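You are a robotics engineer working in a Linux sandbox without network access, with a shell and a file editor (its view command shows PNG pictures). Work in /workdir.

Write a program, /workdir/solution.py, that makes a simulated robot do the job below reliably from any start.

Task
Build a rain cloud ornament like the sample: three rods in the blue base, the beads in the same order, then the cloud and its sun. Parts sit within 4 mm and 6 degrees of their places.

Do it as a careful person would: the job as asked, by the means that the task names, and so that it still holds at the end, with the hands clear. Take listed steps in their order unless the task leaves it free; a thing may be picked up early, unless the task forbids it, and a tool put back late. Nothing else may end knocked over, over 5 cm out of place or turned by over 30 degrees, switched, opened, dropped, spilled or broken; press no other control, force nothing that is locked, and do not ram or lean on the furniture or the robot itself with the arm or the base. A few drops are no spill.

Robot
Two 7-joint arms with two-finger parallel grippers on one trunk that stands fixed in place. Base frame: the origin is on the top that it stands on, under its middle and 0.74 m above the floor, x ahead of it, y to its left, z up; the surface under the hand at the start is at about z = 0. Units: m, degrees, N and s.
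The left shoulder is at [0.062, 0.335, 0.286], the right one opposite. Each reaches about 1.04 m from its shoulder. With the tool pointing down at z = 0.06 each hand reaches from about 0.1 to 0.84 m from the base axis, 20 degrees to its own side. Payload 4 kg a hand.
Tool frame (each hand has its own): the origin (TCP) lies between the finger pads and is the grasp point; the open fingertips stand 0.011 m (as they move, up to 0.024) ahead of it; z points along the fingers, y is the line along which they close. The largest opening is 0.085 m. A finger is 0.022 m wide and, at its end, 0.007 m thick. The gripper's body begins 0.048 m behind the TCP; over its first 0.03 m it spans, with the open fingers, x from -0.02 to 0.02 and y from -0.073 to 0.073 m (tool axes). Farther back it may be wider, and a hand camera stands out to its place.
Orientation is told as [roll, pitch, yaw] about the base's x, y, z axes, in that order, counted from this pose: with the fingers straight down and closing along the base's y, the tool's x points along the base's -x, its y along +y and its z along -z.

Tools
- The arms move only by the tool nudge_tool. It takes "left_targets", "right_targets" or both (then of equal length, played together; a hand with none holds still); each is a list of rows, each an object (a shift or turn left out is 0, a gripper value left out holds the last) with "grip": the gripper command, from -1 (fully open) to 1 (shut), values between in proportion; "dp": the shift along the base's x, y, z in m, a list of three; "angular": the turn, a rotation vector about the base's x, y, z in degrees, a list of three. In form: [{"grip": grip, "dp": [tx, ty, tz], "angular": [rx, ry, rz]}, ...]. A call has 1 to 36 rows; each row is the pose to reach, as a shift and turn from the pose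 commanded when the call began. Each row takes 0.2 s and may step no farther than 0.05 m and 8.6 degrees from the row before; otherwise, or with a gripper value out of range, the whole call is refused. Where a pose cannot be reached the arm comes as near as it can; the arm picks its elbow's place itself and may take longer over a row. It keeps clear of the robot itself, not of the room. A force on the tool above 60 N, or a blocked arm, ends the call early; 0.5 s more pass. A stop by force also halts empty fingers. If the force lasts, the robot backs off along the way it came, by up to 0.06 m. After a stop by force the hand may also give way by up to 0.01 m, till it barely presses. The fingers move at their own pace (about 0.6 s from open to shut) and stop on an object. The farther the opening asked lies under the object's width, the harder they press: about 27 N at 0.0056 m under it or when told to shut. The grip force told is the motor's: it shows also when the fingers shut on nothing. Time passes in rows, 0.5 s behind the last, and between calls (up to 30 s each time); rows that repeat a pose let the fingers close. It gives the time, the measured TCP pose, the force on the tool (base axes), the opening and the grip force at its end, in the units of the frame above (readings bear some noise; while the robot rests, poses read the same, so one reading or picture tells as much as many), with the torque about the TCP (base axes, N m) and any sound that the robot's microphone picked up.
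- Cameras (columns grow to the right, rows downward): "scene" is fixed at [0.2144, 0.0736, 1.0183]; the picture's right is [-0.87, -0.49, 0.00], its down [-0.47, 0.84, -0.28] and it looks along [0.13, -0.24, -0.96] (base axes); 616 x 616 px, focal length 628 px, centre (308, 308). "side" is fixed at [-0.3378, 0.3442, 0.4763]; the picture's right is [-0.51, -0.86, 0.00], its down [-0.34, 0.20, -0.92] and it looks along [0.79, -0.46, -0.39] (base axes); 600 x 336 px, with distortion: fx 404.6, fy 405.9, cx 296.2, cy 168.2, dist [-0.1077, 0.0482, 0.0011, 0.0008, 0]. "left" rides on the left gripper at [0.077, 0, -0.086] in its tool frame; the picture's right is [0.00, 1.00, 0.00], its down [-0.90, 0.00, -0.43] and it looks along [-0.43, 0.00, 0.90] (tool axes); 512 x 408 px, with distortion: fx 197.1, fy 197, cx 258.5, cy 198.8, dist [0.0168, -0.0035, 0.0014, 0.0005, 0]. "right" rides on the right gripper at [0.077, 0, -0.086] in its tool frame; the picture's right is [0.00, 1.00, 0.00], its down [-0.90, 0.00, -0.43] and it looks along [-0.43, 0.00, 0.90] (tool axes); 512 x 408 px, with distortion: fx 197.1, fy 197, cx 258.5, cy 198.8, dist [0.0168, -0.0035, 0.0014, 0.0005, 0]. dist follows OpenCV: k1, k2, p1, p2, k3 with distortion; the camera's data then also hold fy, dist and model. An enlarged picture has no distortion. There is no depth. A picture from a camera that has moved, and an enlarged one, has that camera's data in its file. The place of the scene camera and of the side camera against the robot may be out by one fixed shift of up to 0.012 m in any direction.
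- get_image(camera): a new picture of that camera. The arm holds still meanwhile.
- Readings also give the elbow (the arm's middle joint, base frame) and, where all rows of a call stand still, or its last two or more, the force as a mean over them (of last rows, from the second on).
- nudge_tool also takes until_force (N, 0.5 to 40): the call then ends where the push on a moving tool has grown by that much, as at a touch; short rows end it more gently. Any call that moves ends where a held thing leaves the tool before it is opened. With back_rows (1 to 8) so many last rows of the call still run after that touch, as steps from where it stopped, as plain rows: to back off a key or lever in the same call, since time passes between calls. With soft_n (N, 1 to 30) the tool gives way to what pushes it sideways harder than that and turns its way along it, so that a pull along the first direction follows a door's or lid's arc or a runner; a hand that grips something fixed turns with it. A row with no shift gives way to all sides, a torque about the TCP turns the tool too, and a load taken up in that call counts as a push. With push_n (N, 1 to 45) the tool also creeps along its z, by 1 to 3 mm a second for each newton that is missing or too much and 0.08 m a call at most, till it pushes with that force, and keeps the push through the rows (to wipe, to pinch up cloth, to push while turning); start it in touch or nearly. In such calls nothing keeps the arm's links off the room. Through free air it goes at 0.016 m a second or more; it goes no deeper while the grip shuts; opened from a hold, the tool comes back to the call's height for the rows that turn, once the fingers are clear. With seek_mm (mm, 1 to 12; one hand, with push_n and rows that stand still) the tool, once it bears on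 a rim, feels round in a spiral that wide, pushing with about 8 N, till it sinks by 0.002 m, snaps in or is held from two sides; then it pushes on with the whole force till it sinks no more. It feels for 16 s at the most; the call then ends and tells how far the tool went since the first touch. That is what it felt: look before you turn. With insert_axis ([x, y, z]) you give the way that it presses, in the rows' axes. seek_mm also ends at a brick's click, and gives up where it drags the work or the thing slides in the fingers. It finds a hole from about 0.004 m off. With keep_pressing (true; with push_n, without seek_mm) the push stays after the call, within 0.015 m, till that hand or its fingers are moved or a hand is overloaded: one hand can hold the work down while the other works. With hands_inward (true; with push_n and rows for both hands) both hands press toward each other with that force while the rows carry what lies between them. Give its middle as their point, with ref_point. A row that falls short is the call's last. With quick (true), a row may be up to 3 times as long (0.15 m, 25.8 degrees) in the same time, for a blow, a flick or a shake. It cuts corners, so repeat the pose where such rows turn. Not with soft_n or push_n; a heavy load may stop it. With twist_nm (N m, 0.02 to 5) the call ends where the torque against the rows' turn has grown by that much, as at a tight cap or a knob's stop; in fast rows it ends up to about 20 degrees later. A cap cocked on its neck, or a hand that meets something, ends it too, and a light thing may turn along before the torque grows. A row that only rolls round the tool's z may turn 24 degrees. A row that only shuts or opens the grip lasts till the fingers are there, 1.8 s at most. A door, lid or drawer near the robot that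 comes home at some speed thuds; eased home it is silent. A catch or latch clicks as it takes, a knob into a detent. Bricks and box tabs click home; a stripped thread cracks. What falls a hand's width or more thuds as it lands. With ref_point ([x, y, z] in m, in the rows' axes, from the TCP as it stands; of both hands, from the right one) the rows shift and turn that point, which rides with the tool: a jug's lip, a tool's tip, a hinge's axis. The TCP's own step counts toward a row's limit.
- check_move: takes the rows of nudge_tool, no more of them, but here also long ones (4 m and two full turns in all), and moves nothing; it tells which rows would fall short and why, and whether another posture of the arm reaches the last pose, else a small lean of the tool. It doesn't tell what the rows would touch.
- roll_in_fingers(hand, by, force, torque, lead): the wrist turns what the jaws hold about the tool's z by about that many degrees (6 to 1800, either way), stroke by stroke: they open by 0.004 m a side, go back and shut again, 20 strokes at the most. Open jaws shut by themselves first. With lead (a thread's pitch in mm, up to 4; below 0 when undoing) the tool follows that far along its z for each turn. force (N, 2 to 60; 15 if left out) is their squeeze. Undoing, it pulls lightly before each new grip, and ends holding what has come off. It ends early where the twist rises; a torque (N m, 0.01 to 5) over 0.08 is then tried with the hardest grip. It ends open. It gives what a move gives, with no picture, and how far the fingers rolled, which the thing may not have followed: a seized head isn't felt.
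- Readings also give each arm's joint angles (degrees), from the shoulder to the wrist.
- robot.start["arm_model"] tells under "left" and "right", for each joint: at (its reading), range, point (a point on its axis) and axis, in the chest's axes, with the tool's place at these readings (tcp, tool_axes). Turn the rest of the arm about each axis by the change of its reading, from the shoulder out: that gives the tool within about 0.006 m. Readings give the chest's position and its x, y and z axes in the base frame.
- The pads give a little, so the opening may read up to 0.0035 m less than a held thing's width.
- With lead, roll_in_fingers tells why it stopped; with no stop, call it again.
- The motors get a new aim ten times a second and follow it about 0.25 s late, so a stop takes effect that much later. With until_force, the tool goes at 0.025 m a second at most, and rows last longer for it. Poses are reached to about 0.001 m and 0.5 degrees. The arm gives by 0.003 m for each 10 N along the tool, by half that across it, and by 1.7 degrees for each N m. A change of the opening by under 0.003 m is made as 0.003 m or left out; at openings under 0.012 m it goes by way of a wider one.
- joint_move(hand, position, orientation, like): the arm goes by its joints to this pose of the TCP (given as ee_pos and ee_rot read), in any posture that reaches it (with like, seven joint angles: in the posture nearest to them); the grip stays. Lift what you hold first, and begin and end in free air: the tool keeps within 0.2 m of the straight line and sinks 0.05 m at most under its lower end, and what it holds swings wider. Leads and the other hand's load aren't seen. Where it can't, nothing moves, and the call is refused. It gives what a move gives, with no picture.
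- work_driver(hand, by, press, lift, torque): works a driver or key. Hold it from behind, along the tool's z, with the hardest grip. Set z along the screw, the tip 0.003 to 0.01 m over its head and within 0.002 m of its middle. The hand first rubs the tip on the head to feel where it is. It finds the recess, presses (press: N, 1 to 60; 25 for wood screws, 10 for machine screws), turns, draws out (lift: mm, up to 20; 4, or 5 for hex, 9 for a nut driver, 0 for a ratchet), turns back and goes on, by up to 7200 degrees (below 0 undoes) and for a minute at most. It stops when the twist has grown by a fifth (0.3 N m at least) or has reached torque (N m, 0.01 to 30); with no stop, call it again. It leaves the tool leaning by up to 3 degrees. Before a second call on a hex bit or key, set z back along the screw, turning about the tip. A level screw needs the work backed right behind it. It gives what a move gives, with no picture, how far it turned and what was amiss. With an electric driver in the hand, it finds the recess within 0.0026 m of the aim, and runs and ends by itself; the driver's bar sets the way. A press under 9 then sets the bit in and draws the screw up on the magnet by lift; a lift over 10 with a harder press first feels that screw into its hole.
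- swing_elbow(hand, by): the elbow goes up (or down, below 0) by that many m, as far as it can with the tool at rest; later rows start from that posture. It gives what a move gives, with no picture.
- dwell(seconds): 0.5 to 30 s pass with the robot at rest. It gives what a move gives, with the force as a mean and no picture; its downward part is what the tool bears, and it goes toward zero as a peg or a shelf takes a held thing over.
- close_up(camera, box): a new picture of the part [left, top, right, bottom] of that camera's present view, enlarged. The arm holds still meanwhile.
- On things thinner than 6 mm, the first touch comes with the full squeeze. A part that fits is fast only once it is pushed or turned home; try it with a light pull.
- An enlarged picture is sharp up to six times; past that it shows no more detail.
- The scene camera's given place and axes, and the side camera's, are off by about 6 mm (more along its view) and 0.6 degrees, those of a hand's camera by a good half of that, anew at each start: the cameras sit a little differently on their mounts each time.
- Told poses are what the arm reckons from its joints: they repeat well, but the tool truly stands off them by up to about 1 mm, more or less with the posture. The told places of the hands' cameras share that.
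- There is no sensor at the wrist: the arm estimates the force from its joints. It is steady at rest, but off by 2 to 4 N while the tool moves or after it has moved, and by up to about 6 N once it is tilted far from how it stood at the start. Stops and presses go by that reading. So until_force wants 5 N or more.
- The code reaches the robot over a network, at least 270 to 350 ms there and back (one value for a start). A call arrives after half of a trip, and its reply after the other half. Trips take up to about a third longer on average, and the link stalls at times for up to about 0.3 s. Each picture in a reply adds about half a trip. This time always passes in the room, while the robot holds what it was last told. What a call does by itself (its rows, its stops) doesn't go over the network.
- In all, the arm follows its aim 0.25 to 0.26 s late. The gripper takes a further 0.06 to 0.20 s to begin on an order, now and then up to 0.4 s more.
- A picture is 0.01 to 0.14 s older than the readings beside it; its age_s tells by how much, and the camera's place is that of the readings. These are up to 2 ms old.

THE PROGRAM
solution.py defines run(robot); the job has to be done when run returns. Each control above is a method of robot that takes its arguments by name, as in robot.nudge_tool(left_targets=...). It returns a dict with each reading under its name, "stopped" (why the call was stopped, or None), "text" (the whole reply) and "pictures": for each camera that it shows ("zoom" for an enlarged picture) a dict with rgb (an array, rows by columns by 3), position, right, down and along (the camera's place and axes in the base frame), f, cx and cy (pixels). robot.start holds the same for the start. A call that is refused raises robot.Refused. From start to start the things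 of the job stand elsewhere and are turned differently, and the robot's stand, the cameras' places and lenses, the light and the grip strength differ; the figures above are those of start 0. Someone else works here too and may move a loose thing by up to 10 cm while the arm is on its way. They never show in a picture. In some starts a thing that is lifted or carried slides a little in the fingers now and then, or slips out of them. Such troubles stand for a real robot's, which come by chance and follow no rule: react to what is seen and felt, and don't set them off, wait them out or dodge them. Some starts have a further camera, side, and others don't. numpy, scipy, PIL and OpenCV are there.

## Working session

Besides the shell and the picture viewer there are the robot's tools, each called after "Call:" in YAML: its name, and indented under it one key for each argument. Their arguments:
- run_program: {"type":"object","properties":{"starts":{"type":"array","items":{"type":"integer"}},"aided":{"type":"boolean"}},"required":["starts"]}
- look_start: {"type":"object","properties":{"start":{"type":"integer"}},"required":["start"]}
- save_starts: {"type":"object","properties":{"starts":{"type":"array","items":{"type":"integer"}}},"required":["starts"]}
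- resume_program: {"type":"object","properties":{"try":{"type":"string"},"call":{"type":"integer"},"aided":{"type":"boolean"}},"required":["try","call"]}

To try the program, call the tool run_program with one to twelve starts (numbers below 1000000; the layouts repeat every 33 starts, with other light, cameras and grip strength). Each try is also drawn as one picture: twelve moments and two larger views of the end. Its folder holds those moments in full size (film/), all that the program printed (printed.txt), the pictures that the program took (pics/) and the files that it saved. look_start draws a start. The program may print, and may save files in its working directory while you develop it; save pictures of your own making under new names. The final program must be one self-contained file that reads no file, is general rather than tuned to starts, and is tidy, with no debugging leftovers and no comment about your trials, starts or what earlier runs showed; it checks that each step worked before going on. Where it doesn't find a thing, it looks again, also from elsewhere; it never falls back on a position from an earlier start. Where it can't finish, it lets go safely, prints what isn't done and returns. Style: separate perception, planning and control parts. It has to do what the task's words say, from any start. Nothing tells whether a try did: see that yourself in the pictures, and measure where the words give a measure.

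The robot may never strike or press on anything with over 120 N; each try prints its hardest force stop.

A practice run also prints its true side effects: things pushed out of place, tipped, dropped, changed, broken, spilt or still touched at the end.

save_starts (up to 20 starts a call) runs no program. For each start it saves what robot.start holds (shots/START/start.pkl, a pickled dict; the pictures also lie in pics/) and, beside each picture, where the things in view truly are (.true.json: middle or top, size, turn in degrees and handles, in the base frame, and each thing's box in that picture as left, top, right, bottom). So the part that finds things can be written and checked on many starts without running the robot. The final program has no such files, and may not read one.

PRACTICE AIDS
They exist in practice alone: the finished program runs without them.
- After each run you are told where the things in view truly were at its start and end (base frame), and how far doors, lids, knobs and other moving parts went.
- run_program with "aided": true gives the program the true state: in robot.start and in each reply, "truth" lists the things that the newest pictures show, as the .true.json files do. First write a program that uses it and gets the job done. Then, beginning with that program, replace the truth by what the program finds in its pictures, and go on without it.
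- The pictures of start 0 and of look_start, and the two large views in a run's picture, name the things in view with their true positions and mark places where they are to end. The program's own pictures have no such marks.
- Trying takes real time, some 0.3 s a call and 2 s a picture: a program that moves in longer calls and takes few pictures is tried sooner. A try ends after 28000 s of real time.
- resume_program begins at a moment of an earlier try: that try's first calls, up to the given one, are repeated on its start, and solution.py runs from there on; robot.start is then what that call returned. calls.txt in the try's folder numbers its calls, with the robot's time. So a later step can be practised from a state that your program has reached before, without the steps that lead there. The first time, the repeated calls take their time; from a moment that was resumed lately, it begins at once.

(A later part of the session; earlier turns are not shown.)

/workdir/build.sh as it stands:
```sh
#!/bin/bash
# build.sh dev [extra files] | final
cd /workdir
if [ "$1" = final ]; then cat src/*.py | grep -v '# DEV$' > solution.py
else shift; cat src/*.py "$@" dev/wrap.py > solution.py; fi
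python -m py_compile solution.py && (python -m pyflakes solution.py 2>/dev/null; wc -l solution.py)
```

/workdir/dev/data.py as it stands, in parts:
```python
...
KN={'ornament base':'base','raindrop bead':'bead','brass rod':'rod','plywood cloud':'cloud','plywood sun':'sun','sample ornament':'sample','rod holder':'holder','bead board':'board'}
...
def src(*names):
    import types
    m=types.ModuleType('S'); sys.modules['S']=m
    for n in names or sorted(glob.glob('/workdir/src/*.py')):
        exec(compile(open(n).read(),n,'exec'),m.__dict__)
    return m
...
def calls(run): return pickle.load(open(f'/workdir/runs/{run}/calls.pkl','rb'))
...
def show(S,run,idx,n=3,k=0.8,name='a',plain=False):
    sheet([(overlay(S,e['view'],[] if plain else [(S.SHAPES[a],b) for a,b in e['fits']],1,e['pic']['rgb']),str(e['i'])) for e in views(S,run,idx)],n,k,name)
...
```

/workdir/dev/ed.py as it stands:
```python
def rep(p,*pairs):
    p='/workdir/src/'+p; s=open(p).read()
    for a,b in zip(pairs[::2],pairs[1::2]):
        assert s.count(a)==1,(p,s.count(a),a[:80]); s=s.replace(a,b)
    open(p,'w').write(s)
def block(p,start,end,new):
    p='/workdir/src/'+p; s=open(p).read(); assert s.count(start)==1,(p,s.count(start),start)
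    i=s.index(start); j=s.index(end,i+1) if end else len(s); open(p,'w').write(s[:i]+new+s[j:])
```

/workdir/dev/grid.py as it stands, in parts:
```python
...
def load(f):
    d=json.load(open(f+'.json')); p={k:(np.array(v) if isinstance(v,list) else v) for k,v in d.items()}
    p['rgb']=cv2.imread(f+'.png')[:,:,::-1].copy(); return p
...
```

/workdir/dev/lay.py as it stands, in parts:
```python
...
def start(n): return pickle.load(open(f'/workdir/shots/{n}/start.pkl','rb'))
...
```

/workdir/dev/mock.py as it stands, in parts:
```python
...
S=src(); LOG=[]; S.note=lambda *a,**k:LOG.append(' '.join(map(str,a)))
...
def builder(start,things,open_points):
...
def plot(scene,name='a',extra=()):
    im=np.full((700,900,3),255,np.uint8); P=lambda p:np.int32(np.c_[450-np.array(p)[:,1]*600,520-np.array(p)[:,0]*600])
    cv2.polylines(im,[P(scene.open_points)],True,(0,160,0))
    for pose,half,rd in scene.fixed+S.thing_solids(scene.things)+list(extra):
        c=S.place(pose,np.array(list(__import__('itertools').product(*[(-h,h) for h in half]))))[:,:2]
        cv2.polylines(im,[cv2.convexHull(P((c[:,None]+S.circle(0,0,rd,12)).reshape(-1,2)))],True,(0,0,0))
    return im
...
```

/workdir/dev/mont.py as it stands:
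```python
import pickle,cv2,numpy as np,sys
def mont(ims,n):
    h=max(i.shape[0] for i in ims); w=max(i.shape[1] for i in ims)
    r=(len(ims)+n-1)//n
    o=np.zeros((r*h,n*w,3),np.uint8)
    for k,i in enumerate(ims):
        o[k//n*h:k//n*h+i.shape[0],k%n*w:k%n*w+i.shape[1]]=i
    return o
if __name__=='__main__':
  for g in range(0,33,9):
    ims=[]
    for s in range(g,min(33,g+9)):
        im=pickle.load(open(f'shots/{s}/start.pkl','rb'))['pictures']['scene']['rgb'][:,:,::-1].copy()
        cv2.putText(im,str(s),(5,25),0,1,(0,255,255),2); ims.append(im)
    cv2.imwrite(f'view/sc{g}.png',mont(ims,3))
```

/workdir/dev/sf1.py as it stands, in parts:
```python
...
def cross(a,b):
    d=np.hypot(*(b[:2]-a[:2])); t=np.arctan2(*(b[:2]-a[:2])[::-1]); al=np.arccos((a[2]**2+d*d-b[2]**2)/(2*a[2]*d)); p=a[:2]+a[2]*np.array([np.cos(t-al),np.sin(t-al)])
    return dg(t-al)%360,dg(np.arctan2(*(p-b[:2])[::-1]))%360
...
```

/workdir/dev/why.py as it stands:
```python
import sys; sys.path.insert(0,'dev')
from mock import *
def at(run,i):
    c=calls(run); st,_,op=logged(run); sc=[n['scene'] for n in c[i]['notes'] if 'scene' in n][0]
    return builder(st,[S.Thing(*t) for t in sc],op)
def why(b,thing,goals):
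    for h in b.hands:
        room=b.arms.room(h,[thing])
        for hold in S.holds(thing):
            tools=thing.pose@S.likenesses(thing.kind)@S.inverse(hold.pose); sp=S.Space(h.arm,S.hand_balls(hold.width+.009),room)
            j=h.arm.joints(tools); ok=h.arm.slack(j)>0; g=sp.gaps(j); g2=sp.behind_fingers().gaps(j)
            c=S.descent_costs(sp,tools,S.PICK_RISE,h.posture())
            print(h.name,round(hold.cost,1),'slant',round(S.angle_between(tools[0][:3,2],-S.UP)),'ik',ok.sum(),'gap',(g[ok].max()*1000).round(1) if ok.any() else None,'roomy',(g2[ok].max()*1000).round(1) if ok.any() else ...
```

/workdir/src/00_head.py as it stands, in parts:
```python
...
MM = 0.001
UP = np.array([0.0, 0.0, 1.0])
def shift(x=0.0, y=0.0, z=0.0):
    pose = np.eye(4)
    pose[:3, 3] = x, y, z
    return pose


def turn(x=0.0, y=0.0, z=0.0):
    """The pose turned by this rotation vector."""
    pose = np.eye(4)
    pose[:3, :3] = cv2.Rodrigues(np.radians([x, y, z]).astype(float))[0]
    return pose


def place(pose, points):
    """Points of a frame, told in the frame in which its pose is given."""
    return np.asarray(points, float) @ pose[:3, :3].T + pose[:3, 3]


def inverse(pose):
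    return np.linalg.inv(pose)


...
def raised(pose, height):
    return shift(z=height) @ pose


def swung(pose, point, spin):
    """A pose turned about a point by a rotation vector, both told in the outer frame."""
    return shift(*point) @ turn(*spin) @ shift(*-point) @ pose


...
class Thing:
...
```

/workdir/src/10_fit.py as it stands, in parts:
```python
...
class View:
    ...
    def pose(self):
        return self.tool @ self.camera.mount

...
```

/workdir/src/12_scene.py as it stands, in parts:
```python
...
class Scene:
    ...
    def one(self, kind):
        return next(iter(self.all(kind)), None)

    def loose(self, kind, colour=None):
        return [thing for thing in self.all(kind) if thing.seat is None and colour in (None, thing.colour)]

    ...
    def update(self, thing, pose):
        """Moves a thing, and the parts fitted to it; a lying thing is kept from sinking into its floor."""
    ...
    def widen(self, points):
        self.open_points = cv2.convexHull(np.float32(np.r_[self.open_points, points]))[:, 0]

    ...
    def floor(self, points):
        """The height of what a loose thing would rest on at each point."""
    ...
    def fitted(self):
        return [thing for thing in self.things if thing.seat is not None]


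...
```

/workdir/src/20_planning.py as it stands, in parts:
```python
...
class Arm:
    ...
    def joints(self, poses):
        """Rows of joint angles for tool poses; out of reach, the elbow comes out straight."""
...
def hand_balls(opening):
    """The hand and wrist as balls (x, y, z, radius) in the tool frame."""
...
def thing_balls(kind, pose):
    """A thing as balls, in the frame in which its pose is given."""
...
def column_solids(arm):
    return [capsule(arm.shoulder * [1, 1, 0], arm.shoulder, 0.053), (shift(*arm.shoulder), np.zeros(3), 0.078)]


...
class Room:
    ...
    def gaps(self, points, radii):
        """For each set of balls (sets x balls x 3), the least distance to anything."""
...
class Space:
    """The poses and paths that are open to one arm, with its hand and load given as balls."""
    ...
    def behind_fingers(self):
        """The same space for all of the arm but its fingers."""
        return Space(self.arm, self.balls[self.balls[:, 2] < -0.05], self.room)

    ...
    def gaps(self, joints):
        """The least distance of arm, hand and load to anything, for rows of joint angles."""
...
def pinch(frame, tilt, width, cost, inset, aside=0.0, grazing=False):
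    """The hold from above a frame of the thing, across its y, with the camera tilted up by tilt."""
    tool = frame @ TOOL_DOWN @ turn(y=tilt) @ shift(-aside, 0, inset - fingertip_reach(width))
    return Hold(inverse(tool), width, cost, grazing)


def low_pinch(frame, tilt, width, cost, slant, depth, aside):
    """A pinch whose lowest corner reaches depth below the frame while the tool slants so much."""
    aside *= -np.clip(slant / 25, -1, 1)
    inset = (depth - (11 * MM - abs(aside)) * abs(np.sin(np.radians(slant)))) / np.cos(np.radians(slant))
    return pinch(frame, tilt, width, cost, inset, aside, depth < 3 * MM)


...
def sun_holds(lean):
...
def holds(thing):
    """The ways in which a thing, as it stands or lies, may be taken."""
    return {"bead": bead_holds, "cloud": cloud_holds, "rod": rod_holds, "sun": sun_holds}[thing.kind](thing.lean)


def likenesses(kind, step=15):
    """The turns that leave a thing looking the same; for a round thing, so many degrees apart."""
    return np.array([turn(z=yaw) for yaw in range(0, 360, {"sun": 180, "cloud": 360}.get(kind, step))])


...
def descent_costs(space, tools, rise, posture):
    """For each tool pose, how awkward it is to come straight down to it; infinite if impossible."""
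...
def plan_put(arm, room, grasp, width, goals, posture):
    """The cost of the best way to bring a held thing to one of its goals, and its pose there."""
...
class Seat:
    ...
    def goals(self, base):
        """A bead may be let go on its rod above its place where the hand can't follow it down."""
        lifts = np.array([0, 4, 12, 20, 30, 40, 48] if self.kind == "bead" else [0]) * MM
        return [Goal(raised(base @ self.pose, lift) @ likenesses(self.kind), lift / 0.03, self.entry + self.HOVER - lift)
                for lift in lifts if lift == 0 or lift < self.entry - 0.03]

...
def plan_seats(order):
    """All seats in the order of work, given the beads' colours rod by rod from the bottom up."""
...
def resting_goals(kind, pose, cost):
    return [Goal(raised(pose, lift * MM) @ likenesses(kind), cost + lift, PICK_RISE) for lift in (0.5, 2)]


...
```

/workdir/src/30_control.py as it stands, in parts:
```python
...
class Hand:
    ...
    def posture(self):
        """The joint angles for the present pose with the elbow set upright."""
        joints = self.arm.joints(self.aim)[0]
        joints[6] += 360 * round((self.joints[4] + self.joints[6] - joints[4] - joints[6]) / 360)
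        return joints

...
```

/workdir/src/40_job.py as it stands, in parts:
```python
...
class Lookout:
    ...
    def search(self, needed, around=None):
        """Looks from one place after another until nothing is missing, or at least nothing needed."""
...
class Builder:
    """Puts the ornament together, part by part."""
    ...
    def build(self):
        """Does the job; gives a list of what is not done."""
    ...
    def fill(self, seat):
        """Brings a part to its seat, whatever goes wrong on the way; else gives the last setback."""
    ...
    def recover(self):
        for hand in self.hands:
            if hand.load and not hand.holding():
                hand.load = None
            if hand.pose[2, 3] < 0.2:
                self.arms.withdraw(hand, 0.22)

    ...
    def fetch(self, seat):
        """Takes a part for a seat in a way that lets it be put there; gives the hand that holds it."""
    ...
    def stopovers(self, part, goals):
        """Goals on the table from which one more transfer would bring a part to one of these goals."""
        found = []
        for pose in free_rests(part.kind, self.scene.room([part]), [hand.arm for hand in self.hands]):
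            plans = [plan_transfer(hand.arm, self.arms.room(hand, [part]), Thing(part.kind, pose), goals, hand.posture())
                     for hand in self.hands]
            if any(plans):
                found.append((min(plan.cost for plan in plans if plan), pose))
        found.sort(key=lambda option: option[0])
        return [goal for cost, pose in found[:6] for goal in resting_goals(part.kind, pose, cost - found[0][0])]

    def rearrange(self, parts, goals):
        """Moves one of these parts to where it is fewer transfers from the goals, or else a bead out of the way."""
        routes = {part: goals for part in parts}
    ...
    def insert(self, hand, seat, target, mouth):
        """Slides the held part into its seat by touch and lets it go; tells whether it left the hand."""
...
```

```bash
cd /workdir && tail -32 runs/016_start22/notes.txt | cut -c1-170; cat > /tmp/w.py <<'E'
import sys; sys.path.insert(0,'dev')
from why import *
c=calls('016_start22'); print([(i) for i,x in enumerate(c) for n in x['notes'] if 'scene' in n])
n=[n for x in c[:367] for n in x['notes'] if 'things' in n][-1]
b=builder(c[0]['reply'],[S.Thing(*t) for t in n['things']],n['open'])
sun=b.scene.loose('sun')[0]; print(sun.pose)
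cv2.imwrite('view/a.png',plot(b.scene,extra=S.column_solids(b.hands[0].arm)+S.column_solids(b.hands[1].arm)))
why(b,sun,S.plan_seats([['']*3]*3)[-1].goals(b.scene.one('base').pose))
E
python /tmp/w.py | awk 'NR<7 || /^right/'
```

```text
[380 t=688 cpu=106]   near sample 0.7 313 [0.6 0.4 0.1]
[386 t=698 cpu=112]   fallen sun 0.77 0.73 433 [ 261.7 -259.9    4.2] 89.9
[386 t=698 cpu=112] scan left missing [] 9
[386 t=698 cpu=133] SETBACK the sun is out of the hands' reach
[390 t=726 cpu=134]   near base 0.73 88 [-0.7  1.2 -0.1]
[390 t=726 cpu=134]   near holder 0.73 71 [-0.2  1.4 -0.1]
[390 t=726 cpu=134]   near board 0.94 108 [ 0.3  1.  -0.1]
[390 t=726 cpu=134]   near sample 0.72 311 [0.5 0.2 0.1]
[396 t=735 cpu=140]   fallen sun 0.74 0.71 435 [ 261.7 -259.7    4.2] 89.6
[396 t=735 cpu=140] scan left missing [] 9
[396 t=735 cpu=161] SETBACK the sun is out of the hands' reach
[400 t=762 cpu=161]   near base 0.75 88 [-0.7  1.2 -0.2]
[400 t=762 cpu=161]   near holder 0.72 70 [-0.4  1.2 -0.1]
[400 t=762 cpu=161]   near board 0.94 109 [0.  1.5 0.2]
[400 t=762 cpu=161]   near sample 0.73 308 [0.8 0.  0.4]
[407 t=777 cpu=172]   fallen sun 0.75 0.74 416 [ 261.8 -260.     3.8] 90.6
[407 t=777 cpu=172] scan left missing [] 9
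[407 t=777 cpu=196] SETBACK the sun is out of the hands' reach
[411 t=807 cpu=196]   near base 0.74 88 [ 1.1  0.3 -0.2]
[411 t=807 cpu=196]   near holder 0.74 75 [-0.   1.7 -0.1]
[411 t=807 cpu=196]   near board 0.94 108 [ 0.7  1.4 -0. ]
[411 t=807 cpu=196]   near sample 0.72 309 [0.5 0.5 0. ]
[417 t=817 cpu=203]   fallen sun 0.73 0.78 420 [ 261.8 -260.     3. ] 90.8
[417 t=817 cpu=203] scan left missing [] 9
[417 t=817 cpu=226] SETBACK the sun is out of the hands' reach
[421 t=847 cpu=227]   near base 0.69 88 [ 0.3  0.6 -0.4]
[421 t=847 cpu=227]   near holder 0.72 71 [-0.3  1.3 -0.1]
[421 t=847 cpu=227]   near board 0.94 108 [ 0.4  1.2 -0.1]
[421 t=847 cpu=227]   near sample 0.73 309 [ 0.4 -0.   0.1]
[427 t=858 cpu=235]   fallen sun 0.74 0.75 433 [ 261.7 -259.7    3.9] 90.2
[427 t=858 cpu=235] scan left missing [] 9
[427 t=858 cpu=258] SETBACK the sun is out of the hands' reach
[348, 366, 376, 386, 396, 407, 417, 427]
[[-0.98 -0.11  0.19  0.25]
 [ 0.19 -0.    0.98 -0.3 ]
 [-0.11  0.99  0.02  0.  ]
 [ 0.    0.    0.    1.  ]]
left 0.5 slant 7 ik 0 gap None roomy None pick inf put inf
right 0.5 slant 7 ik 0 gap None roomy None pick inf put inf
right 1.5 slant 173 ik 0 gap None roomy None pick inf put inf
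right 1.2 slant 17 ik 0 gap None roomy None pick inf put inf
right 2.2 slant 164 ik 0 gap None roomy None pick inf put 3.2
right 2.0 slant 31 ik 1 gap -21.7 roomy -21.7 pick inf put inf
right 3.0 slant 150 ik 0 gap None roomy None pick inf put 1.4
right 0.5 slant 7 ik 0 gap None roomy None pick inf put inf
right 1.5 slant 173 ik 0 gap None roomy None pick inf put inf
right 1.2 slant 13 ik 0 gap None roomy None pick inf put 4.6
right 2.2 slant 161 ik 0 gap None roomy None pick inf put inf
right 2.0 slant 28 ik 1 gap -16.8 roomy -9.7 pick inf put 4.2
right 3.0 slant 147 ik 0 gap None roomy None pick inf put inf
right 1.5 slant 7 ik 0 gap None roomy None pick inf put inf
right 2.5 slant 173 ik 0 gap None roomy None pick inf put inf
right 2.2 slant 19 ik 0 gap None roomy None pick inf put inf
right 3.2 slant 167 ik 0 gap None roomy None pick inf put inf
right 3.0 slant 34 ik 0 gap None roomy None pick inf put inf
right 4.0 slant 153 ik 0 gap None roomy None pick inf put inf
right 1.5 slant 7 ik 0 gap None roomy None pick inf put inf
right 2.5 slant 173 ik 0 gap None roomy None pick inf put inf
right 2.2 slant 10 ik 1 gap -10.2 roomy -10.2 pick inf put inf
right 3.2 slant 159 ik 0 gap None roomy None pick inf put inf
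right 3.0 slant 25 ik 1 gap -7.5 roomy -1.2 pick inf put inf
right 4.0 slant 144 ik 0 gap None roomy None pick inf put inf
right 3.8 slant 94 ik 2 gap -51.5 roomy -51.5 pick inf put 3.3
right 3.8 slant 85 ik 2 gap -51.5 roomy -51.5 pick inf put 1.8
right 5.0 slant 95 ik 2 gap -50.2 roomy -50.2 pick inf put inf
right 5.0 slant 84 ik 2 gap -50.2 roomy -50.2 pick inf put 3.2
right 6.2 slant 96 ik 2 gap -49.5 roomy -49.5 pick inf put inf
right 6.2 slant 83 ik 2 gap -49.5 roomy -49.5 pick inf put inf
right 7.5 slant 96 ik 2 gap -57.0 roomy -57.0 pick inf put inf
right 7.5 slant 84 ik 2 gap -57.0 roomy -57.0 pick inf put inf
```

```bash
cd /workdir && python /tmp/w.py | awk '/^left/ && $4<60'
```

```text
left 0.5 slant 7 ik 0 gap None roomy None pick inf put inf
left 1.2 slant 17 ik 0 gap None roomy None pick inf put inf
left 2.0 slant 31 ik 0 gap None roomy None pick inf put inf
left 0.5 slant 7 ik 1 gap -25.1 roomy -25.1 pick inf put inf
left 1.2 slant 13 ik 1 gap -18.6 roomy -18.6 pick inf put inf
left 2.0 slant 28 ik 1 gap -16.8 roomy -9.7 pick inf put inf
left 1.5 slant 7 ik 1 gap -25.1 roomy -25.1 pick inf put inf
left 2.2 slant 19 ik 1 gap -40.0 roomy -40.0 pick inf put inf
left 3.0 slant 34 ik 1 gap -42.5 roomy -42.5 pick inf put inf
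left 1.5 slant 7 ik 1 gap -25.1 roomy -25.1 pick inf put inf
left 2.2 slant 10 ik 1 gap -10.2 roomy -10.2 pick inf put inf
left 3.0 slant 25 ik 1 gap -7.5 roomy -1.2 pick inf put inf
```

View /workdir/view/a.png

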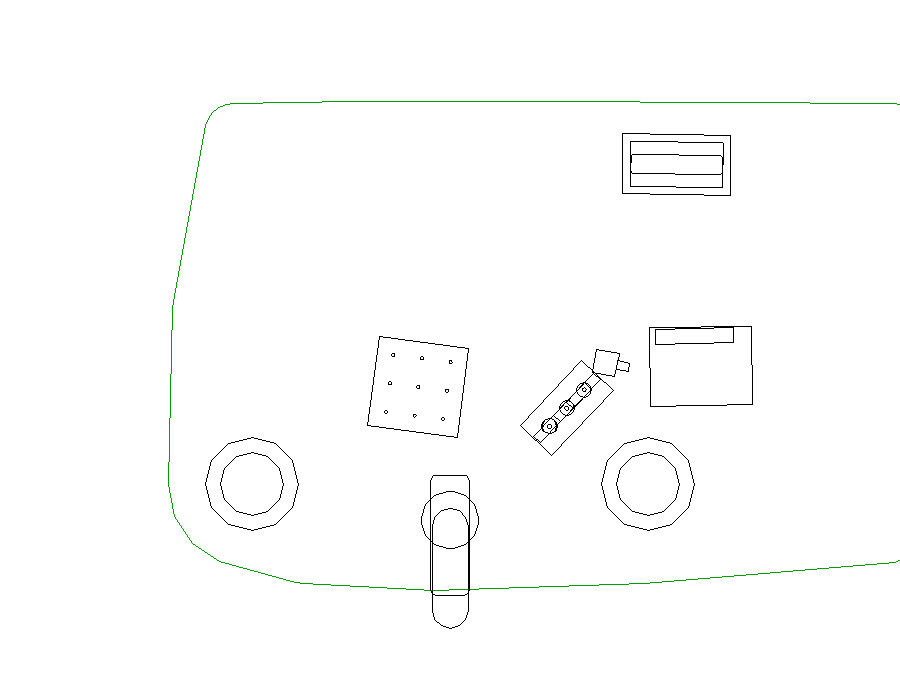

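```bash
cd /workdir && python - <<'E'
import sys; sys.path.insert(0,'dev')
from ed import *
block('20_planning.py','def sun_holds','def holds(','''def sun_holds(lean):
    """A lying sun is taken by its rays, or, to get it out of a corner, by its stem."""
    disc = shift(z=39 * MM)
    tilts = (0, 10, 20, 35) if lean < 30 else (45, 60, 75, 90)
    faces = [pinch(disc, side * tilt, 6 * MM, tilt / 12, 9 * MM) for tilt in tilts for side in (1, -1)]
    spans = [(disc @ turn(y=skew), 38 * MM, abs(skew) / 30, (0, 15, 30, -20)) for skew in (15, -15, 45, -45)]
    spans += [(shift(z=9 * MM), 14 * MM, 3, (0, -15, -30))]
    edges = [low_pinch(frame @ turn(z=90), side * (90 - slant), width, cost + abs(slant) / 20 + (1 - side) / 2,
                       -side * slant, 2.2 * MM, 7 * MM)
             for frame, width, cost, slants in spans for slant in slants for side in (1, -1)]
    return faces if lean < 30 else edges + faces


''')
E
cat >> /tmp/w.py <<'E'
goals=S.plan_seats([['']*3]*3)[-1].goals(b.scene.one('base').pose)
t=time.time()
try: b.fetch(S.plan_seats([['']*3]*3)[-1])
except S.Setback as e: print('SB',e)
print('LOG',time.time()-t,*LOG,sep='\nLOG ')
E
python /tmp/w.py | awk '(/^(left|right)/ && $4<60 && $6>0) || /^(LOG|SB)/'
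```

```text
left 0.5 slant 7 ik 1 gap -25.1 roomy -25.1 pick inf put inf
left 1.2 slant 13 ik 1 gap -18.6 roomy -18.6 pick inf put inf
left 2.0 slant 28 ik 1 gap -16.8 roomy -9.7 pick inf put inf
left 1.5 slant 24 ik 1 gap -17.3 roomy -17.3 pick inf put inf
left 1.5 slant 7 ik 1 gap -25.1 roomy -25.1 pick inf put inf
left 2.2 slant 19 ik 1 gap -40.0 roomy -40.0 pick inf put inf
left 3.0 slant 34 ik 1 gap -42.5 roomy -42.5 pick inf put inf
left 1.5 slant 7 ik 1 gap -25.1 roomy -25.1 pick inf put inf
left 2.2 slant 10 ik 1 gap -10.2 roomy -10.2 pick inf put inf
left 3.0 slant 25 ik 1 gap -7.5 roomy -1.2 pick inf put inf
left 2.5 slant 26 ik 1 gap -53.3 roomy -53.3 pick inf put inf
left 3.0 slant 7 ik 1 gap -26.0 roomy -26.0 pick inf put inf
left 3.8 slant 17 ik 1 gap -16.1 roomy -16.1 pick inf put inf
right 2.0 slant 31 ik 1 gap -21.7 roomy -21.7 pick inf put inf
right 2.0 slant 28 ik 1 gap -16.8 roomy -9.7 pick inf put 4.2
right 2.2 slant 10 ik 1 gap -10.2 roomy -10.2 pick inf put inf
right 3.0 slant 25 ik 1 gap -7.5 roomy -1.2 pick inf put inf
SB the sun is out of the hands' reach
LOG
LOG 28.426830768585205
```

```bash
cd /workdir && cat dev/t_pin.py; grep -h "fallen" runs/01[4-6]*/notes.txt | cut -c1-100 | head -50; python - <<'E'
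import pickle
s=pickle.load(open('shots/0/start.pkl','rb')); print(s['arm_model']['left']['range'])
E
```

```text
import sys; sys.path.insert(0,'/workdir/dev')
from data import *
import time
S=src(); S.note=lambda *a,**k:None; items=[]
for d in sorted(sum((glob.glob(f'/workdir/runs/{a}*') for a in sys.argv[1:]),[])):
    r=os.path.basename(d); c=calls(r)
    for i,x in enumerate(c):
        for n in x['notes']:
            if 'rough' in n:
                kind=n['fit'][0]; E=views(S,r,[i-2,i]); K=[S.Thing(*t) for t in n.get('known',[])]; t0=time.time()
                m=S.pin_down(kind,n['rough'],[(e['view'].by_tint() if kind=='rod' else e['view']).past(K).without_edges(K) for e in E])
                T=[t for y in c[i-3:i+3] for t in y['reply'].get('truth') or [] if KN[t['name']]==kind] or [dict(centre=(9,9,9))]; p=S.place(m.pose,(0,0,.066 if kind=='rod' else .029))
                t=min(T,key=lambda t:S.length(t['centre']-p)); print(r[:3],r[9:],i,kind,round(m.quality,2),((p-t['centre'])*1000).round(),round(S.Thing(kind,m.pose).lean),t.get('tilt'),f'{time.time()-t0:.0f}s')
                if m.quality<.85: items.append((overlay(S,E[1]['view'],[(S.SHAPES[kind],m.pose)],1,E[1]['pic']['rgb']),f'{r} {i}'))
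if items: sheet(items[:8],4,0.6)
[84 t=151 cpu=24]   fallen rod 0.91 0.91 288 [ 322.6 -296.6    2.3] 90.2
[82 t=144 cpu=24]   fallen rod 0.91 0.92 292 [ 220. -309.    2.] 89.7
[131 t=237 cpu=35]   fallen rod 0.92 0.91 288 [ 250.4 -397.8   26.9] 88.9
[199 t=369 cpu=44]   fallen rod 0.79 0.9 292 [ 209.4 -338.5    2. ] 89.5
[286 t=521 cpu=54]   fallen rod 0.76 0.69 292 [ 184.8 -315.4   22.1] 72.0
[405 t=764 cpu=69]   fallen sun 0.5 0.37 404 [ 229.4 -422.8   92. ] 5.7
[203 t=362 cpu=32]   fallen sun 0.73 0.71 427 [ 314.4 -321.     4.6] 88.7
[81 t=152 cpu=26]   fallen rod 0.62 0.88 292 [ 329.6 -289.2   16. ] 102.6
[215 t=394 cpu=41]   fallen sun 0.76 0.76 550 [ 272.6 -404.    64.3] 0.3
[154 t=280 cpu=32]   fallen rod 0.79 0.91 292 [ 383.2 -291.9    2. ] 90.3
[241 t=463 cpu=42]   fallen sun 0.55 0.71 421 [ 302.6 -371.2    4.1] 89.9
[186 t=348 cpu=39]   fallen sun 0.49 0.58 562 [235.6 -94.9  34.9] 83.9
[91 t=158 cpu=26]   fallen rod 0.9 0.92 292 [ 464.8 -255.2    2.6] 90.3
[226 t=399 cpu=44]   fallen sun 0.77 0.74 518 [ 335.3 -403.6   64.5] 0.1
[366 t=622 cpu=55]   fallen sun 0.75 0.51 403 [ 261.5 -259.9    4.8] 88.7
[376 t=661 cpu=84]   fallen sun 0.88 0.7 450 [ 261.6 -259.8    4.7] 89.3
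[386 t=698 cpu=112]   fallen sun 0.77 0.73 433 [ 261.7 -259.9    4.2] 89.9
[396 t=735 cpu=140]   fallen sun 0.74 0.71 435 [ 261.7 -259.7    4.2] 89.6
[407 t=777 cpu=172]   fallen sun 0.75 0.74 416 [ 261.8 -260.     3.8] 90.6
[417 t=817 cpu=203]   fallen sun 0.73 0.78 420 [ 261.8 -260.     3. ] 90.8
[427 t=858 cpu=235]   fallen sun 0.74 0.75 433 [ 261.7 -259.7    3.9] 90.2
[[-175.0, 175.0], [-126.0, 126.0], [-175.0, 175.0], [2.0, 145.0], [-175.0, 175.0], [-117.0, 117.0], [-175.0, 175.0]]
```

```bash
cd /workdir && python - <<'E'
import sys; sys.path.insert(0,'dev')
from data import *
S=src()
for r in ['016_start22','015_start3','015_start5','015_start11','015_start12','015_start18','015_start26']:
  c=calls(r)
  for i,x in enumerate(c):
    for n in x['notes']:
        if 'rough' in n and n['fit'][0]=='sun':
            T=[t for y in c[i-3:i+3] for t in y['reply'].get('truth') or [] if KN[t['name']]=='sun']
            print(r,i,n['fit'][1][2,:3],n['rough'][2,:3],T[-1]['foot_top_z'] if T else None)
show(S,'016_start22',[364,366,376],3,1)
E
```

```text
016_start22 366 [-0.11  0.99  0.02] [ 0.09  1.   -0.  ] [0.0, 0.006]
016_start22 376 [0.03 1.   0.01] [ 0.    1.   -0.03] [0.0, 0.006]
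016_start22 386 [0.03 1.   0.  ] [-0.    1.   -0.08] [0.0, 0.006]
016_start22 396 [0.03 1.   0.01] [ 0.11  0.99 -0.07] [0.0, 0.006]
016_start22 407 [ 0.03  1.   -0.01] [-0.    1.   -0.08] [0.0, 0.006]
016_start22 417 [ 0.02  1.   -0.01] [-0.    1.   -0.05] [0.0, 0.006]
016_start22 427 [ 0.02  1.   -0.  ] [-0.    1.   -0.05] [0.0, 0.006]
015_start3 186 [-0.41  0.91  0.11] [-0.31  0.92 -0.22] [0.021, 0.049]
015_start5 226 [-0.  0.  1.] [ 0. -0.  1.] [0.025, 0.083]
015_start11 215 [-0. -0.  1.] [-0. -0.  1.] [0.025, 0.083]
015_start26 241 [-0.02  1.    0.  ] [-0.02  0.96 -0.26] [0.0, 0.006]
```

View /workdir/view/a.png

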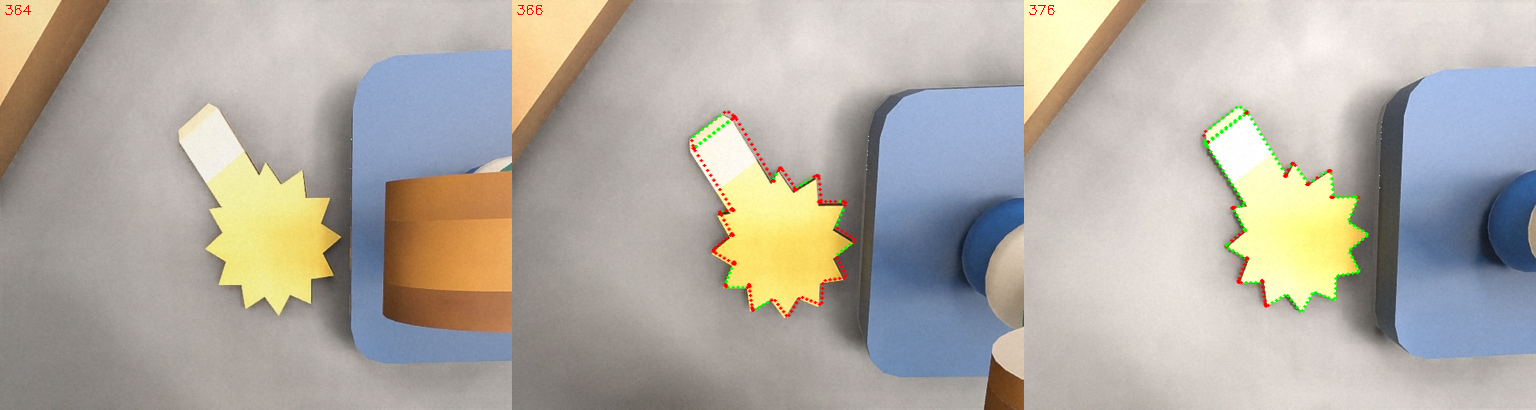

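```bash
cd /workdir && python - <<'E'
import sys; sys.path.insert(0,'dev')
from ed import *
block('12_scene.py','    def update(self, thing, pose)','    def widen(','''    def update(self, thing, pose):
        """Moves a thing, and the parts fitted to it."""
        thing.pose = pose
        if thing.lean > 45 and thing.kind != "bead":
            self._settle(thing)
        for part in self.fitted() if thing.kind == "base" else ():
            part.pose = pose @ part.seat

    def _settle(self, thing):
        """Levels a lying thing that is close to its floor all over, and keeps it from sinking in."""
        def heights():
            balls = thing_balls(thing.kind, thing.pose)
            return balls[:, 2] - balls[:, 3] - self.floor(balls[:, :3])

        if np.abs(heights()).max() < 5 * MM:
            along, normal = thing.pose[:3, 2], thing.pose[:3, 1]
            top = UP - along * along[2] if thing.kind == "rod" else normal * np.sign(normal[2])
            thing.pose = swung(thing.pose, thing.middle, np.degrees(np.cross(top, UP)))
            thing.pose = raised(thing.pose, -heights().min())
        thing.pose = raised(thing.pose, np.clip(-heights().min(), 0, 4 * MM))

''')
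E
sed -i 's/^sun=b.scene.loose(.sun.)\[0\];/sun=b.scene.loose("sun")[0]; b.scene.update(sun,sun.pose);/; s/c\[:367\]/c[:377]/' /tmp/w.py
python /tmp/w.py | awk 'NR<6 || (/^(left|right)/ && $4<60 && $6>0) || /^(LOG|SB)/'
```

```text
[348, 366, 376, 386, 396, 407, 417, 427]
[[-0.98  0.    0.19  0.25]
 [ 0.19 -0.    0.98 -0.3 ]
 [ 0.    1.    0.    0.  ]
 [ 0.    0.    0.    1.  ]]
left 1.2 slant 15 ik 1 gap -17.1 roomy -17.1 pick inf put inf
left 0.5 slant 0 ik 1 gap -13.8 roomy -13.5 pick inf put inf
left 1.2 slant 15 ik 1 gap -18.5 roomy -18.5 pick inf put inf
left 2.0 slant 30 ik 1 gap -12.6 roomy -6.2 pick inf put inf
left 1.5 slant 20 ik 1 gap -7.5 roomy 1.8 pick inf put inf
left 2.2 slant 15 ik 1 gap -34.2 roomy -34.2 pick inf put inf
left 1.5 slant 0 ik 1 gap -12.6 roomy -12.6 pick inf put inf
left 2.2 slant 15 ik 1 gap -7.5 roomy 2.8 pick inf put inf
left 3.0 slant 30 ik 1 gap -7.5 roomy 12.2 pick inf put inf
left 2.5 slant 20 ik 1 gap -19.1 roomy -16.4 pick inf put inf
left 3.0 slant 0 ik 1 gap -10.7 roomy -10.7 pick inf put inf
left 3.8 slant 15 ik 1 gap 0.3 roomy 0.3 pick inf put inf
right 2.0 slant 30 ik 1 gap -13.4 roomy -13.4 pick inf put inf
right 1.2 slant 15 ik 1 gap -18.5 roomy -18.5 pick inf put 4.6
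right 2.0 slant 30 ik 1 gap -12.6 roomy -6.2 pick inf put 4.2
right 2.2 slant 15 ik 1 gap -7.5 roomy 2.8 pick inf put inf
right 3.0 slant 30 ik 1 gap -7.5 roomy 12.2 pick inf put inf
SB the sun is out of the hands' reach
LOG
LOG 29.70382285118103
```

```bash
cd /workdir && cat > /tmp/w2.py <<'E'
import sys; sys.path.insert(0,'dev')
from why import *
c=calls('016_start22')
n=[n for x in c[:377] for n in x['notes'] if 'things' in n][-1]
b=builder(c[0]['reply'],[S.Thing(*t) for t in n['things']],n['open'])
sun=b.scene.loose("sun")[0]; b.scene.update(sun,sun.pose)
for h in b.hands:
    room=b.arms.room(h,[sun])
    for hold in S.holds(sun):
        for t in sun.pose@S.likenesses('sun')@S.inverse(hold.pose):
            B=S.hand_balls(hold.width+.009); g=room.gaps(S.place(t,B[:,:3])[None],B[:,3])[0]
            if t[2,2]<-.5 and g>0: print(h.name,hold.width,round(hold.cost,1),round(g*1000,1),h.arm.joints(t)[0].round())
E
python /tmp/w2.py
```

```text
left 0.038 3.5 1.2 [ 69.  81.  -0.  15.  -5. 103. -13.]
left 0.014 4.0 0.4 [72. 62. -0. 56. -0. 62. 28.]
left 0.014 3.8 0.3 [  76.   78.   -0.   20.    6.   95. -155.]
left 0.014 4.8 14.4 [76. 78. -0. 20.  6. 95. 25.]
left 0.014 4.5 13.9 [  78.   89.   -0.    0.   13.  118. -154.]
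left 0.014 5.5 13.9 [ 78.  89.  -0.   0.  13. 118.  26.]
right 0.038 3.5 1.2 [ -4.  35.  -0. 141. -44.  23.  -8.]
right 0.014 4.0 0.4 [  12.   30.    0.  152. -180.    2.   67.]
right 0.014 3.8 0.3 [ -12.   33.   -0.  155. -118.   17. -149.]
right 0.014 4.8 14.4 [ -12.   33.   -0.  155. -118.   17.   31.]
right 0.014 4.5 13.9 [ -35.   42.   -0.  152.  -91.   27. -151.]
right 0.014 5.5 13.9 [-35.  42.  -0. 152. -91.  27.  29.]
```

```bash
cd /workdir && cat >> /tmp/w2.py <<'E'
goals=S.plan_seats([['']*3]*3)[-1].goals(b.scene.one('base').pose)
t=time.time(); st=b.stopovers(sun,goals); print(len(st),time.time()-t)
for g in st[::2]: print(g.cost,g.poses[0][:3,3],g.poses[0][:3,2])
h=b.hands[0]; room=b.arms.room(h,[sun])
for hold in S.holds(sun):
    tools=sun.pose@S.likenesses('sun')@S.inverse(hold.pose); sp=S.Space(h.arm,S.hand_balls(hold.width+.009),room)
    if hold.width==.014: print(hold.cost,sp.gaps(h.arm.joints(tools))*1000,sp.behind_fingers().gaps(h.arm.joints(tools))*1000,S.descent_costs(sp,tools,S.PICK_RISE,h.posture()),S.plan_put(h.arm,room,hold.pose,hold.width,st,h.posture())[0])
E
python /tmp/w2.py | tail -14
```

```text
right 0.014 5.5 13.9 [-35.  42.  -0. 152. -91.  27.  29.]
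12 9.514347076416016
0.5 [ 0.38 -0.01  0.  ] [0. 0. 1.]
0.55 [ 0.38 -0.01  0.  ] [0. 0. 1.]
0.6000000000000001 [ 0.38 -0.01  0.  ] [0. 0. 1.]
0.6300604478621503 [ 0.38 -0.01  0.  ] [0. 0. 1.]
0.7156022193163343 [ 0.38 -0.01  0.  ] [0. 0. 1.]
0.813601447270945 [ 0.38 -0.01  0.  ] [0. 0. 1.]
3.0 [ -10.68 -274.52] [ -10.68 -274.52] [inf inf] inf
4.0 [-274.52    0.43] [-274.52    0.43] [inf inf] inf
3.75 [   0.32 -241.54] [   0.32 -241.54] [inf inf] inf
4.75 [-241.54    1.08] [-241.54   14.38] [ inf 4.68] inf
4.5 [  -8.57 -200.37] [  -8.57 -200.37] [inf inf] inf
5.5 [-200.37  -17.61] [-200.37  -17.61] [inf inf] inf
```

```bash
cd /workdir && python - <<'E'
import sys; sys.path.insert(0,'dev')
from ed import *
rep('40_job.py','''        found.sort(key=lambda option: option[0])
        return [goal for cost, pose in found[:6] for goal in resting_goals(part.kind, pose, cost - found[0][0])]
''','''        found.sort(key=lambda option: option[0])
        standing, lying = ([option for option in found if (option[1][2, 2] > 0.7) == upright] for upright in (True, False))
        return [goal for cost, pose in standing[:3] + lying[:4]
                for goal in resting_goals(part.kind, pose, cost - found[0][0])]
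''')
E
python /tmp/w.py | awk '/^(LOG|SB)/'; grep -n "PLAN\|SETB" runs/016_start32/notes.txt | cut -c1-140 | head -60
```

```text
SB no sun can be taken
LOG
LOG 66.01978182792664
LOG PLAN sun left 12.6 slant 15 open 0.03 [ 261.63 -259.84    3.  ]
LOG grip 0.013000000000000001 [ 0.  0. -7.]
LOG PLAN sun left 12.0 slant 15 open 0.03 [ 261.63 -259.84    3.  ]
LOG grip 0.013000000000000001 [ 0.  0. -7.]
LOG PLAN sun left 12.0 slant 15 open 0.03 [ 261.63 -259.84    3.  ]
LOG grip 0.013000000000000001 [ 0.  0. -7.]
LOG PLAN sun left 12.0 slant 15 open 0.03 [ 261.63 -259.84    3.  ]
LOG grip 0.013000000000000001 [ 0.  0. -7.]
LOG PLAN sun left 12.0 slant 15 open 0.03 [ 261.63 -259.84    3.  ]
LOG grip 0.013000000000000001 [ 0.  0. -7.]
LOG PLAN sun left 12.0 slant 15 open 0.03 [ 261.63 -259.84    3.  ]
LOG grip 0.013000000000000001 [ 0.  0. -7.]
67:[47 t=88 cpu=17] PLAN rod right 0.8 slant 0 open 0.022 [ 381.2 -189.5   77.1]
77:[68 t=119 cpu=18] PLAN rod right 0.7 slant 0 open 0.022 [ 344.1 -164.1   77.1]
87:[90 t=150 cpu=19] PLAN rod right 0.7 slant 0 open 0.022 [ 306.9 -138.7   77. ]
96:[112 t=180 cpu=21] PLAN teal bead right 4.4 slant 12 open 0.041 [ 32.8 159.2  24.5]
99:[117 t=192 cpu=22] PLAN teal bead right 4.2 slant 11 open 0.041 [ 31.5 157.9  23.9]
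108:[136 t=221 cpu=25] PLAN blue bead right 2.4 slant 0 open 0.041 [172.5 157.7  12.3]
113:[146 t=238 cpu=26] SETBACK the fingers did not close on the blue bead
126:[152 t=243 cpu=29] PLAN blue bead right 2.2 slant 0 open 0.041 [236.2 181.7  12.2]
134:[171 t=275 cpu=31] PLAN white bead right 2.7 slant 12 open 0.041 [105.1  52.4  12.5]
144:[193 t=308 cpu=33] PLAN blue bead right 3.6 slant 1 open 0.041 [156.5 104.6  12.1]
153:[215 t=342 cpu=34] PLAN white bead right 5.6 slant 24 open 0.041 [-98.  223.6  12.3]
163:[238 t=384 cpu=37] PLAN teal bead right 3.2 slant 12 open 0.041 [122.7 -27.6  12.2]
172:[259 t=416 cpu=114] PLAN blue bead right 12.7 slant 19 open 0.041 [-74.5 216.6  10.3]
178:[279 t=490 cpu=195] PLAN teal bead left 3.8 slant 12 open 0.041 [-123.8  146.2   11.8]
183:[303 t=581 cpu=276] SETBACK the white bead is out of the hands' reach
220:[328 t=644 cpu=283] PLAN white bead right 14.8 slant 24 open 0.034 [-25.  272.9  12.4]
228:[352 t=703 cpu=285] PLAN teal bead right 3.3 slant 1 open 0.041 [431.2 -42.2  12.5]
238:[374 t=739 cpu=288] PLAN blue bead right 9.2 slant 24 open 0.041 [323.5 167.2  10.3]
245:[401 t=803 cpu=290] SETBACK the blue bead can't be brought to its place as it is held
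250:[406 t=814 cpu=292] PLAN blue bead right 5.7 slant 31 open 0.041 [324.  164.3  10. ]
258:[429 t=858 cpu=293] PLAN cloud right 2.8 slant 0 open 0.031 [ 465.8 -125.4   17.1]
269:[451 t=901 cpu=295] PLAN sun right 1.8 slant 0 open 0.022 [ 372.4 -238.    50.3]
```

```bash
cd /workdir && cat > dev/resume.py <<'E'
import sys,base64,os; sys.path.insert(0,'/workdir/dev')
from data import *
run,i=sys.argv[1],int(sys.argv[2]); c=calls(run); N=[n for x in c[:i+1] for n in x['notes']]
st=dict(things=[n for n in N if 'scene' in n][-1]['scene'],open=[n for n in N if 'open' in n][-1]['open'],cams={n['hand']:(n['mount'],n['cast']) for n in N if 'mount' in n})
open('/workdir/dev/job_resume.py','w').write(f'''

import base64 as _b, pickle as _p
_st = _p.loads(_b.b64decode({base64.b64encode(pickle.dumps(st))!r}))
def _build(self):
    self.scene.things = [Thing(*t) for t in _st['things']]; self.scene.open_points = _st['open']
    for h in self.hands: h.camera.mount, h.camera.cast = _st['cams'][h.name]
    order = [['blue','white','teal'],['teal','blue','white'],['white','teal','blue']]
    self.front, self.oriented_base, self.lookout.surveyed, self.lookout.bead_colours = -1, self.scene.one('base'), True, Counter(sum(order, []))
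    seats = plan_seats(order); todo = []
    for s in seats:
        t = next((t for t in self.scene.fitted() if t.kind == s.kind and np.allclose(t.seat, s.pose)), None)
        if t: t.seat = s.pose
        else: todo.append(s)
    spot = min(self.hands, key=lambda hand: hand.pose[2, 3]).pose[:3, 3] * (1, 1, 0)
    self.recover(); self.lookout.search([todo[0].kind], spot)
    for s in todo[:{int(os.environ.get('SEATS',99))}]:
        trouble = self.fill(s)
        if trouble: return [f"{{s}} ({{trouble}})"]
    return []
Builder.build = _build
''')
os.system('/workdir/build.sh dev dev/job_resume.py')
E
grep -n -B6 -A3 "^\[348" runs/016_start22/notes.txt | cut -c1-150 | head -20; python dev/resume.py 016_start22 348
```

```text
187-[334 t=552 cpu=46] insert cloud lift 0 depth 17.2 short -1.2 False
188-[337 t=555 cpu=46] seated? cloud 0.85 161 [ 0.3 -0.4 -1.2] [0.1 0.4 0.4]
189-[337 t=555 cpu=46] PLAN sun right 4.7 slant 20 open 0.022 [ 262.8 -473.3   50.3]
190-[341 t=568 cpu=47]   near holder 0.9 226 [ 0.7 -0.7  0.2]
191-[342 t=568 cpu=47] measure sun 0.8 110 [-0.  -0.8 -0.2] z 11.1 lean 0
192-[345 t=574 cpu=47] grip 0.006 [0.1 0.1 0.1]
193:[348 t=583 cpu=47] stopped joint_move stopped (right hand): the held thing left the tool; the commanded pose is now the measured one
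194:[348 t=583 cpu=47] SETBACK the right arm did not get through
195-[351 t=589 cpu=47] measure base 0.92 108 [-1.4  0.1 -0.3] z 0.8 lean 0
196-[351 t=589 cpu=47] seated? sun 0.09 207 [-1.4  1.3  0.5] [-0.6 -0.4 -0.1]
197-[356 t=605 cpu=48] measure base 0.9 143 [-0.6  0.5 -0.3] z 0.6 lean 0
2206 solution.py
```

Call:
resume_program:
  try: "016_start22"
  call: 348
  aided: true

```text
start 22: the program ran to its end; ended at 692 s after 54 calls; force stops 0; side effects: none; picture: runs/017_start22/film.png
truly, at the start (base frame, m): ornament base middle [0.187, -0.195, 0.015], turned 137.0 degrees; raindrop bead middle [0.403, -0.016, 0.014], turned 48.0 degrees; raindrop bead middle [0.252, 0.007, 0.026], turned -21.0 degrees; raindrop bead middle [0.166, 0.152, 0.014], turned -135.0 degrees; raindrop bead middle [0.282, -0.044, 0.014], turned 83.0 degrees; raindrop bead middle [0.379, 0.165, 0.014], turned -91.0 degrees; raindrop bead middle [0.328, -0.157, 0.014], turned -92.0 degrees; raindrop bead middle [0.349, -0.274, 0.014], turned -28.0 degrees; raindrop bead middle [0.419, -0.161, 0.014], turned 136.0 degrees; raindrop bead middle [0.352, -0.096, 0.014], turned 52.0 degrees; brass rod middle [0.306, -0.362, 0.076], turned -89.0 degrees; brass rod middle [0.306, -0.407, 0.076], turned -89.0 degrees; brass rod middle [0.307, -0.452, 0.076], turned -89.0 degrees; plywood cloud middle [0.392, -0.582, 0.029], turned 77.0 degrees; plywood sun middle [0.263, -0.473, 0.039], turned -89.0 degrees; sample ornament middle [0.593, -0.377, 0.121], turned -91.0 degrees
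truly, at the end (base frame, m): ornament base middle [0.187, -0.195, 0.015], turned 137.0 degrees; raindrop bead middle [0.217, -0.224, 0.044], turned 23.0 degrees; raindrop bead middle [0.157, -0.166, 0.044], turned -23.0 degrees; raindrop bead middle [0.156, -0.166, 0.071], turned 98.0 degrees; raindrop bead middle [0.218, -0.224, 0.098], turned 85.0 degrees; raindrop bead middle [0.156, -0.167, 0.098], turned -109.0 degrees; raindrop bead middle [0.187, -0.196, 0.098], turned -100.0 degrees; raindrop bead middle [0.218, -0.225, 0.071], turned -28.0 degrees; raindrop bead middle [0.187, -0.195, 0.044], turned 138.0 degrees; raindrop bead middle [0.187, -0.195, 0.071], turned 33.0 degrees; brass rod middle [0.187, -0.195, 0.072], turned -104.0 degrees; brass rod middle [0.218, -0.224, 0.072], turned -58.0 degrees; plywood cloud middle [0.186, -0.195, 0.151], turned 137.0 degrees; plywood sun middle [0.155, -0.167, 0.172], turned 136.0 degrees; bead board middle [0.222, 0.053, 0.01], turned -97.0 degrees; rod holder middle [0.257, -0.418, 0.02], turned -89.0 degrees
The ornament is built.
```

```bash
cd /workdir && ./build.sh dev
```

```text
2185 solution.py
```

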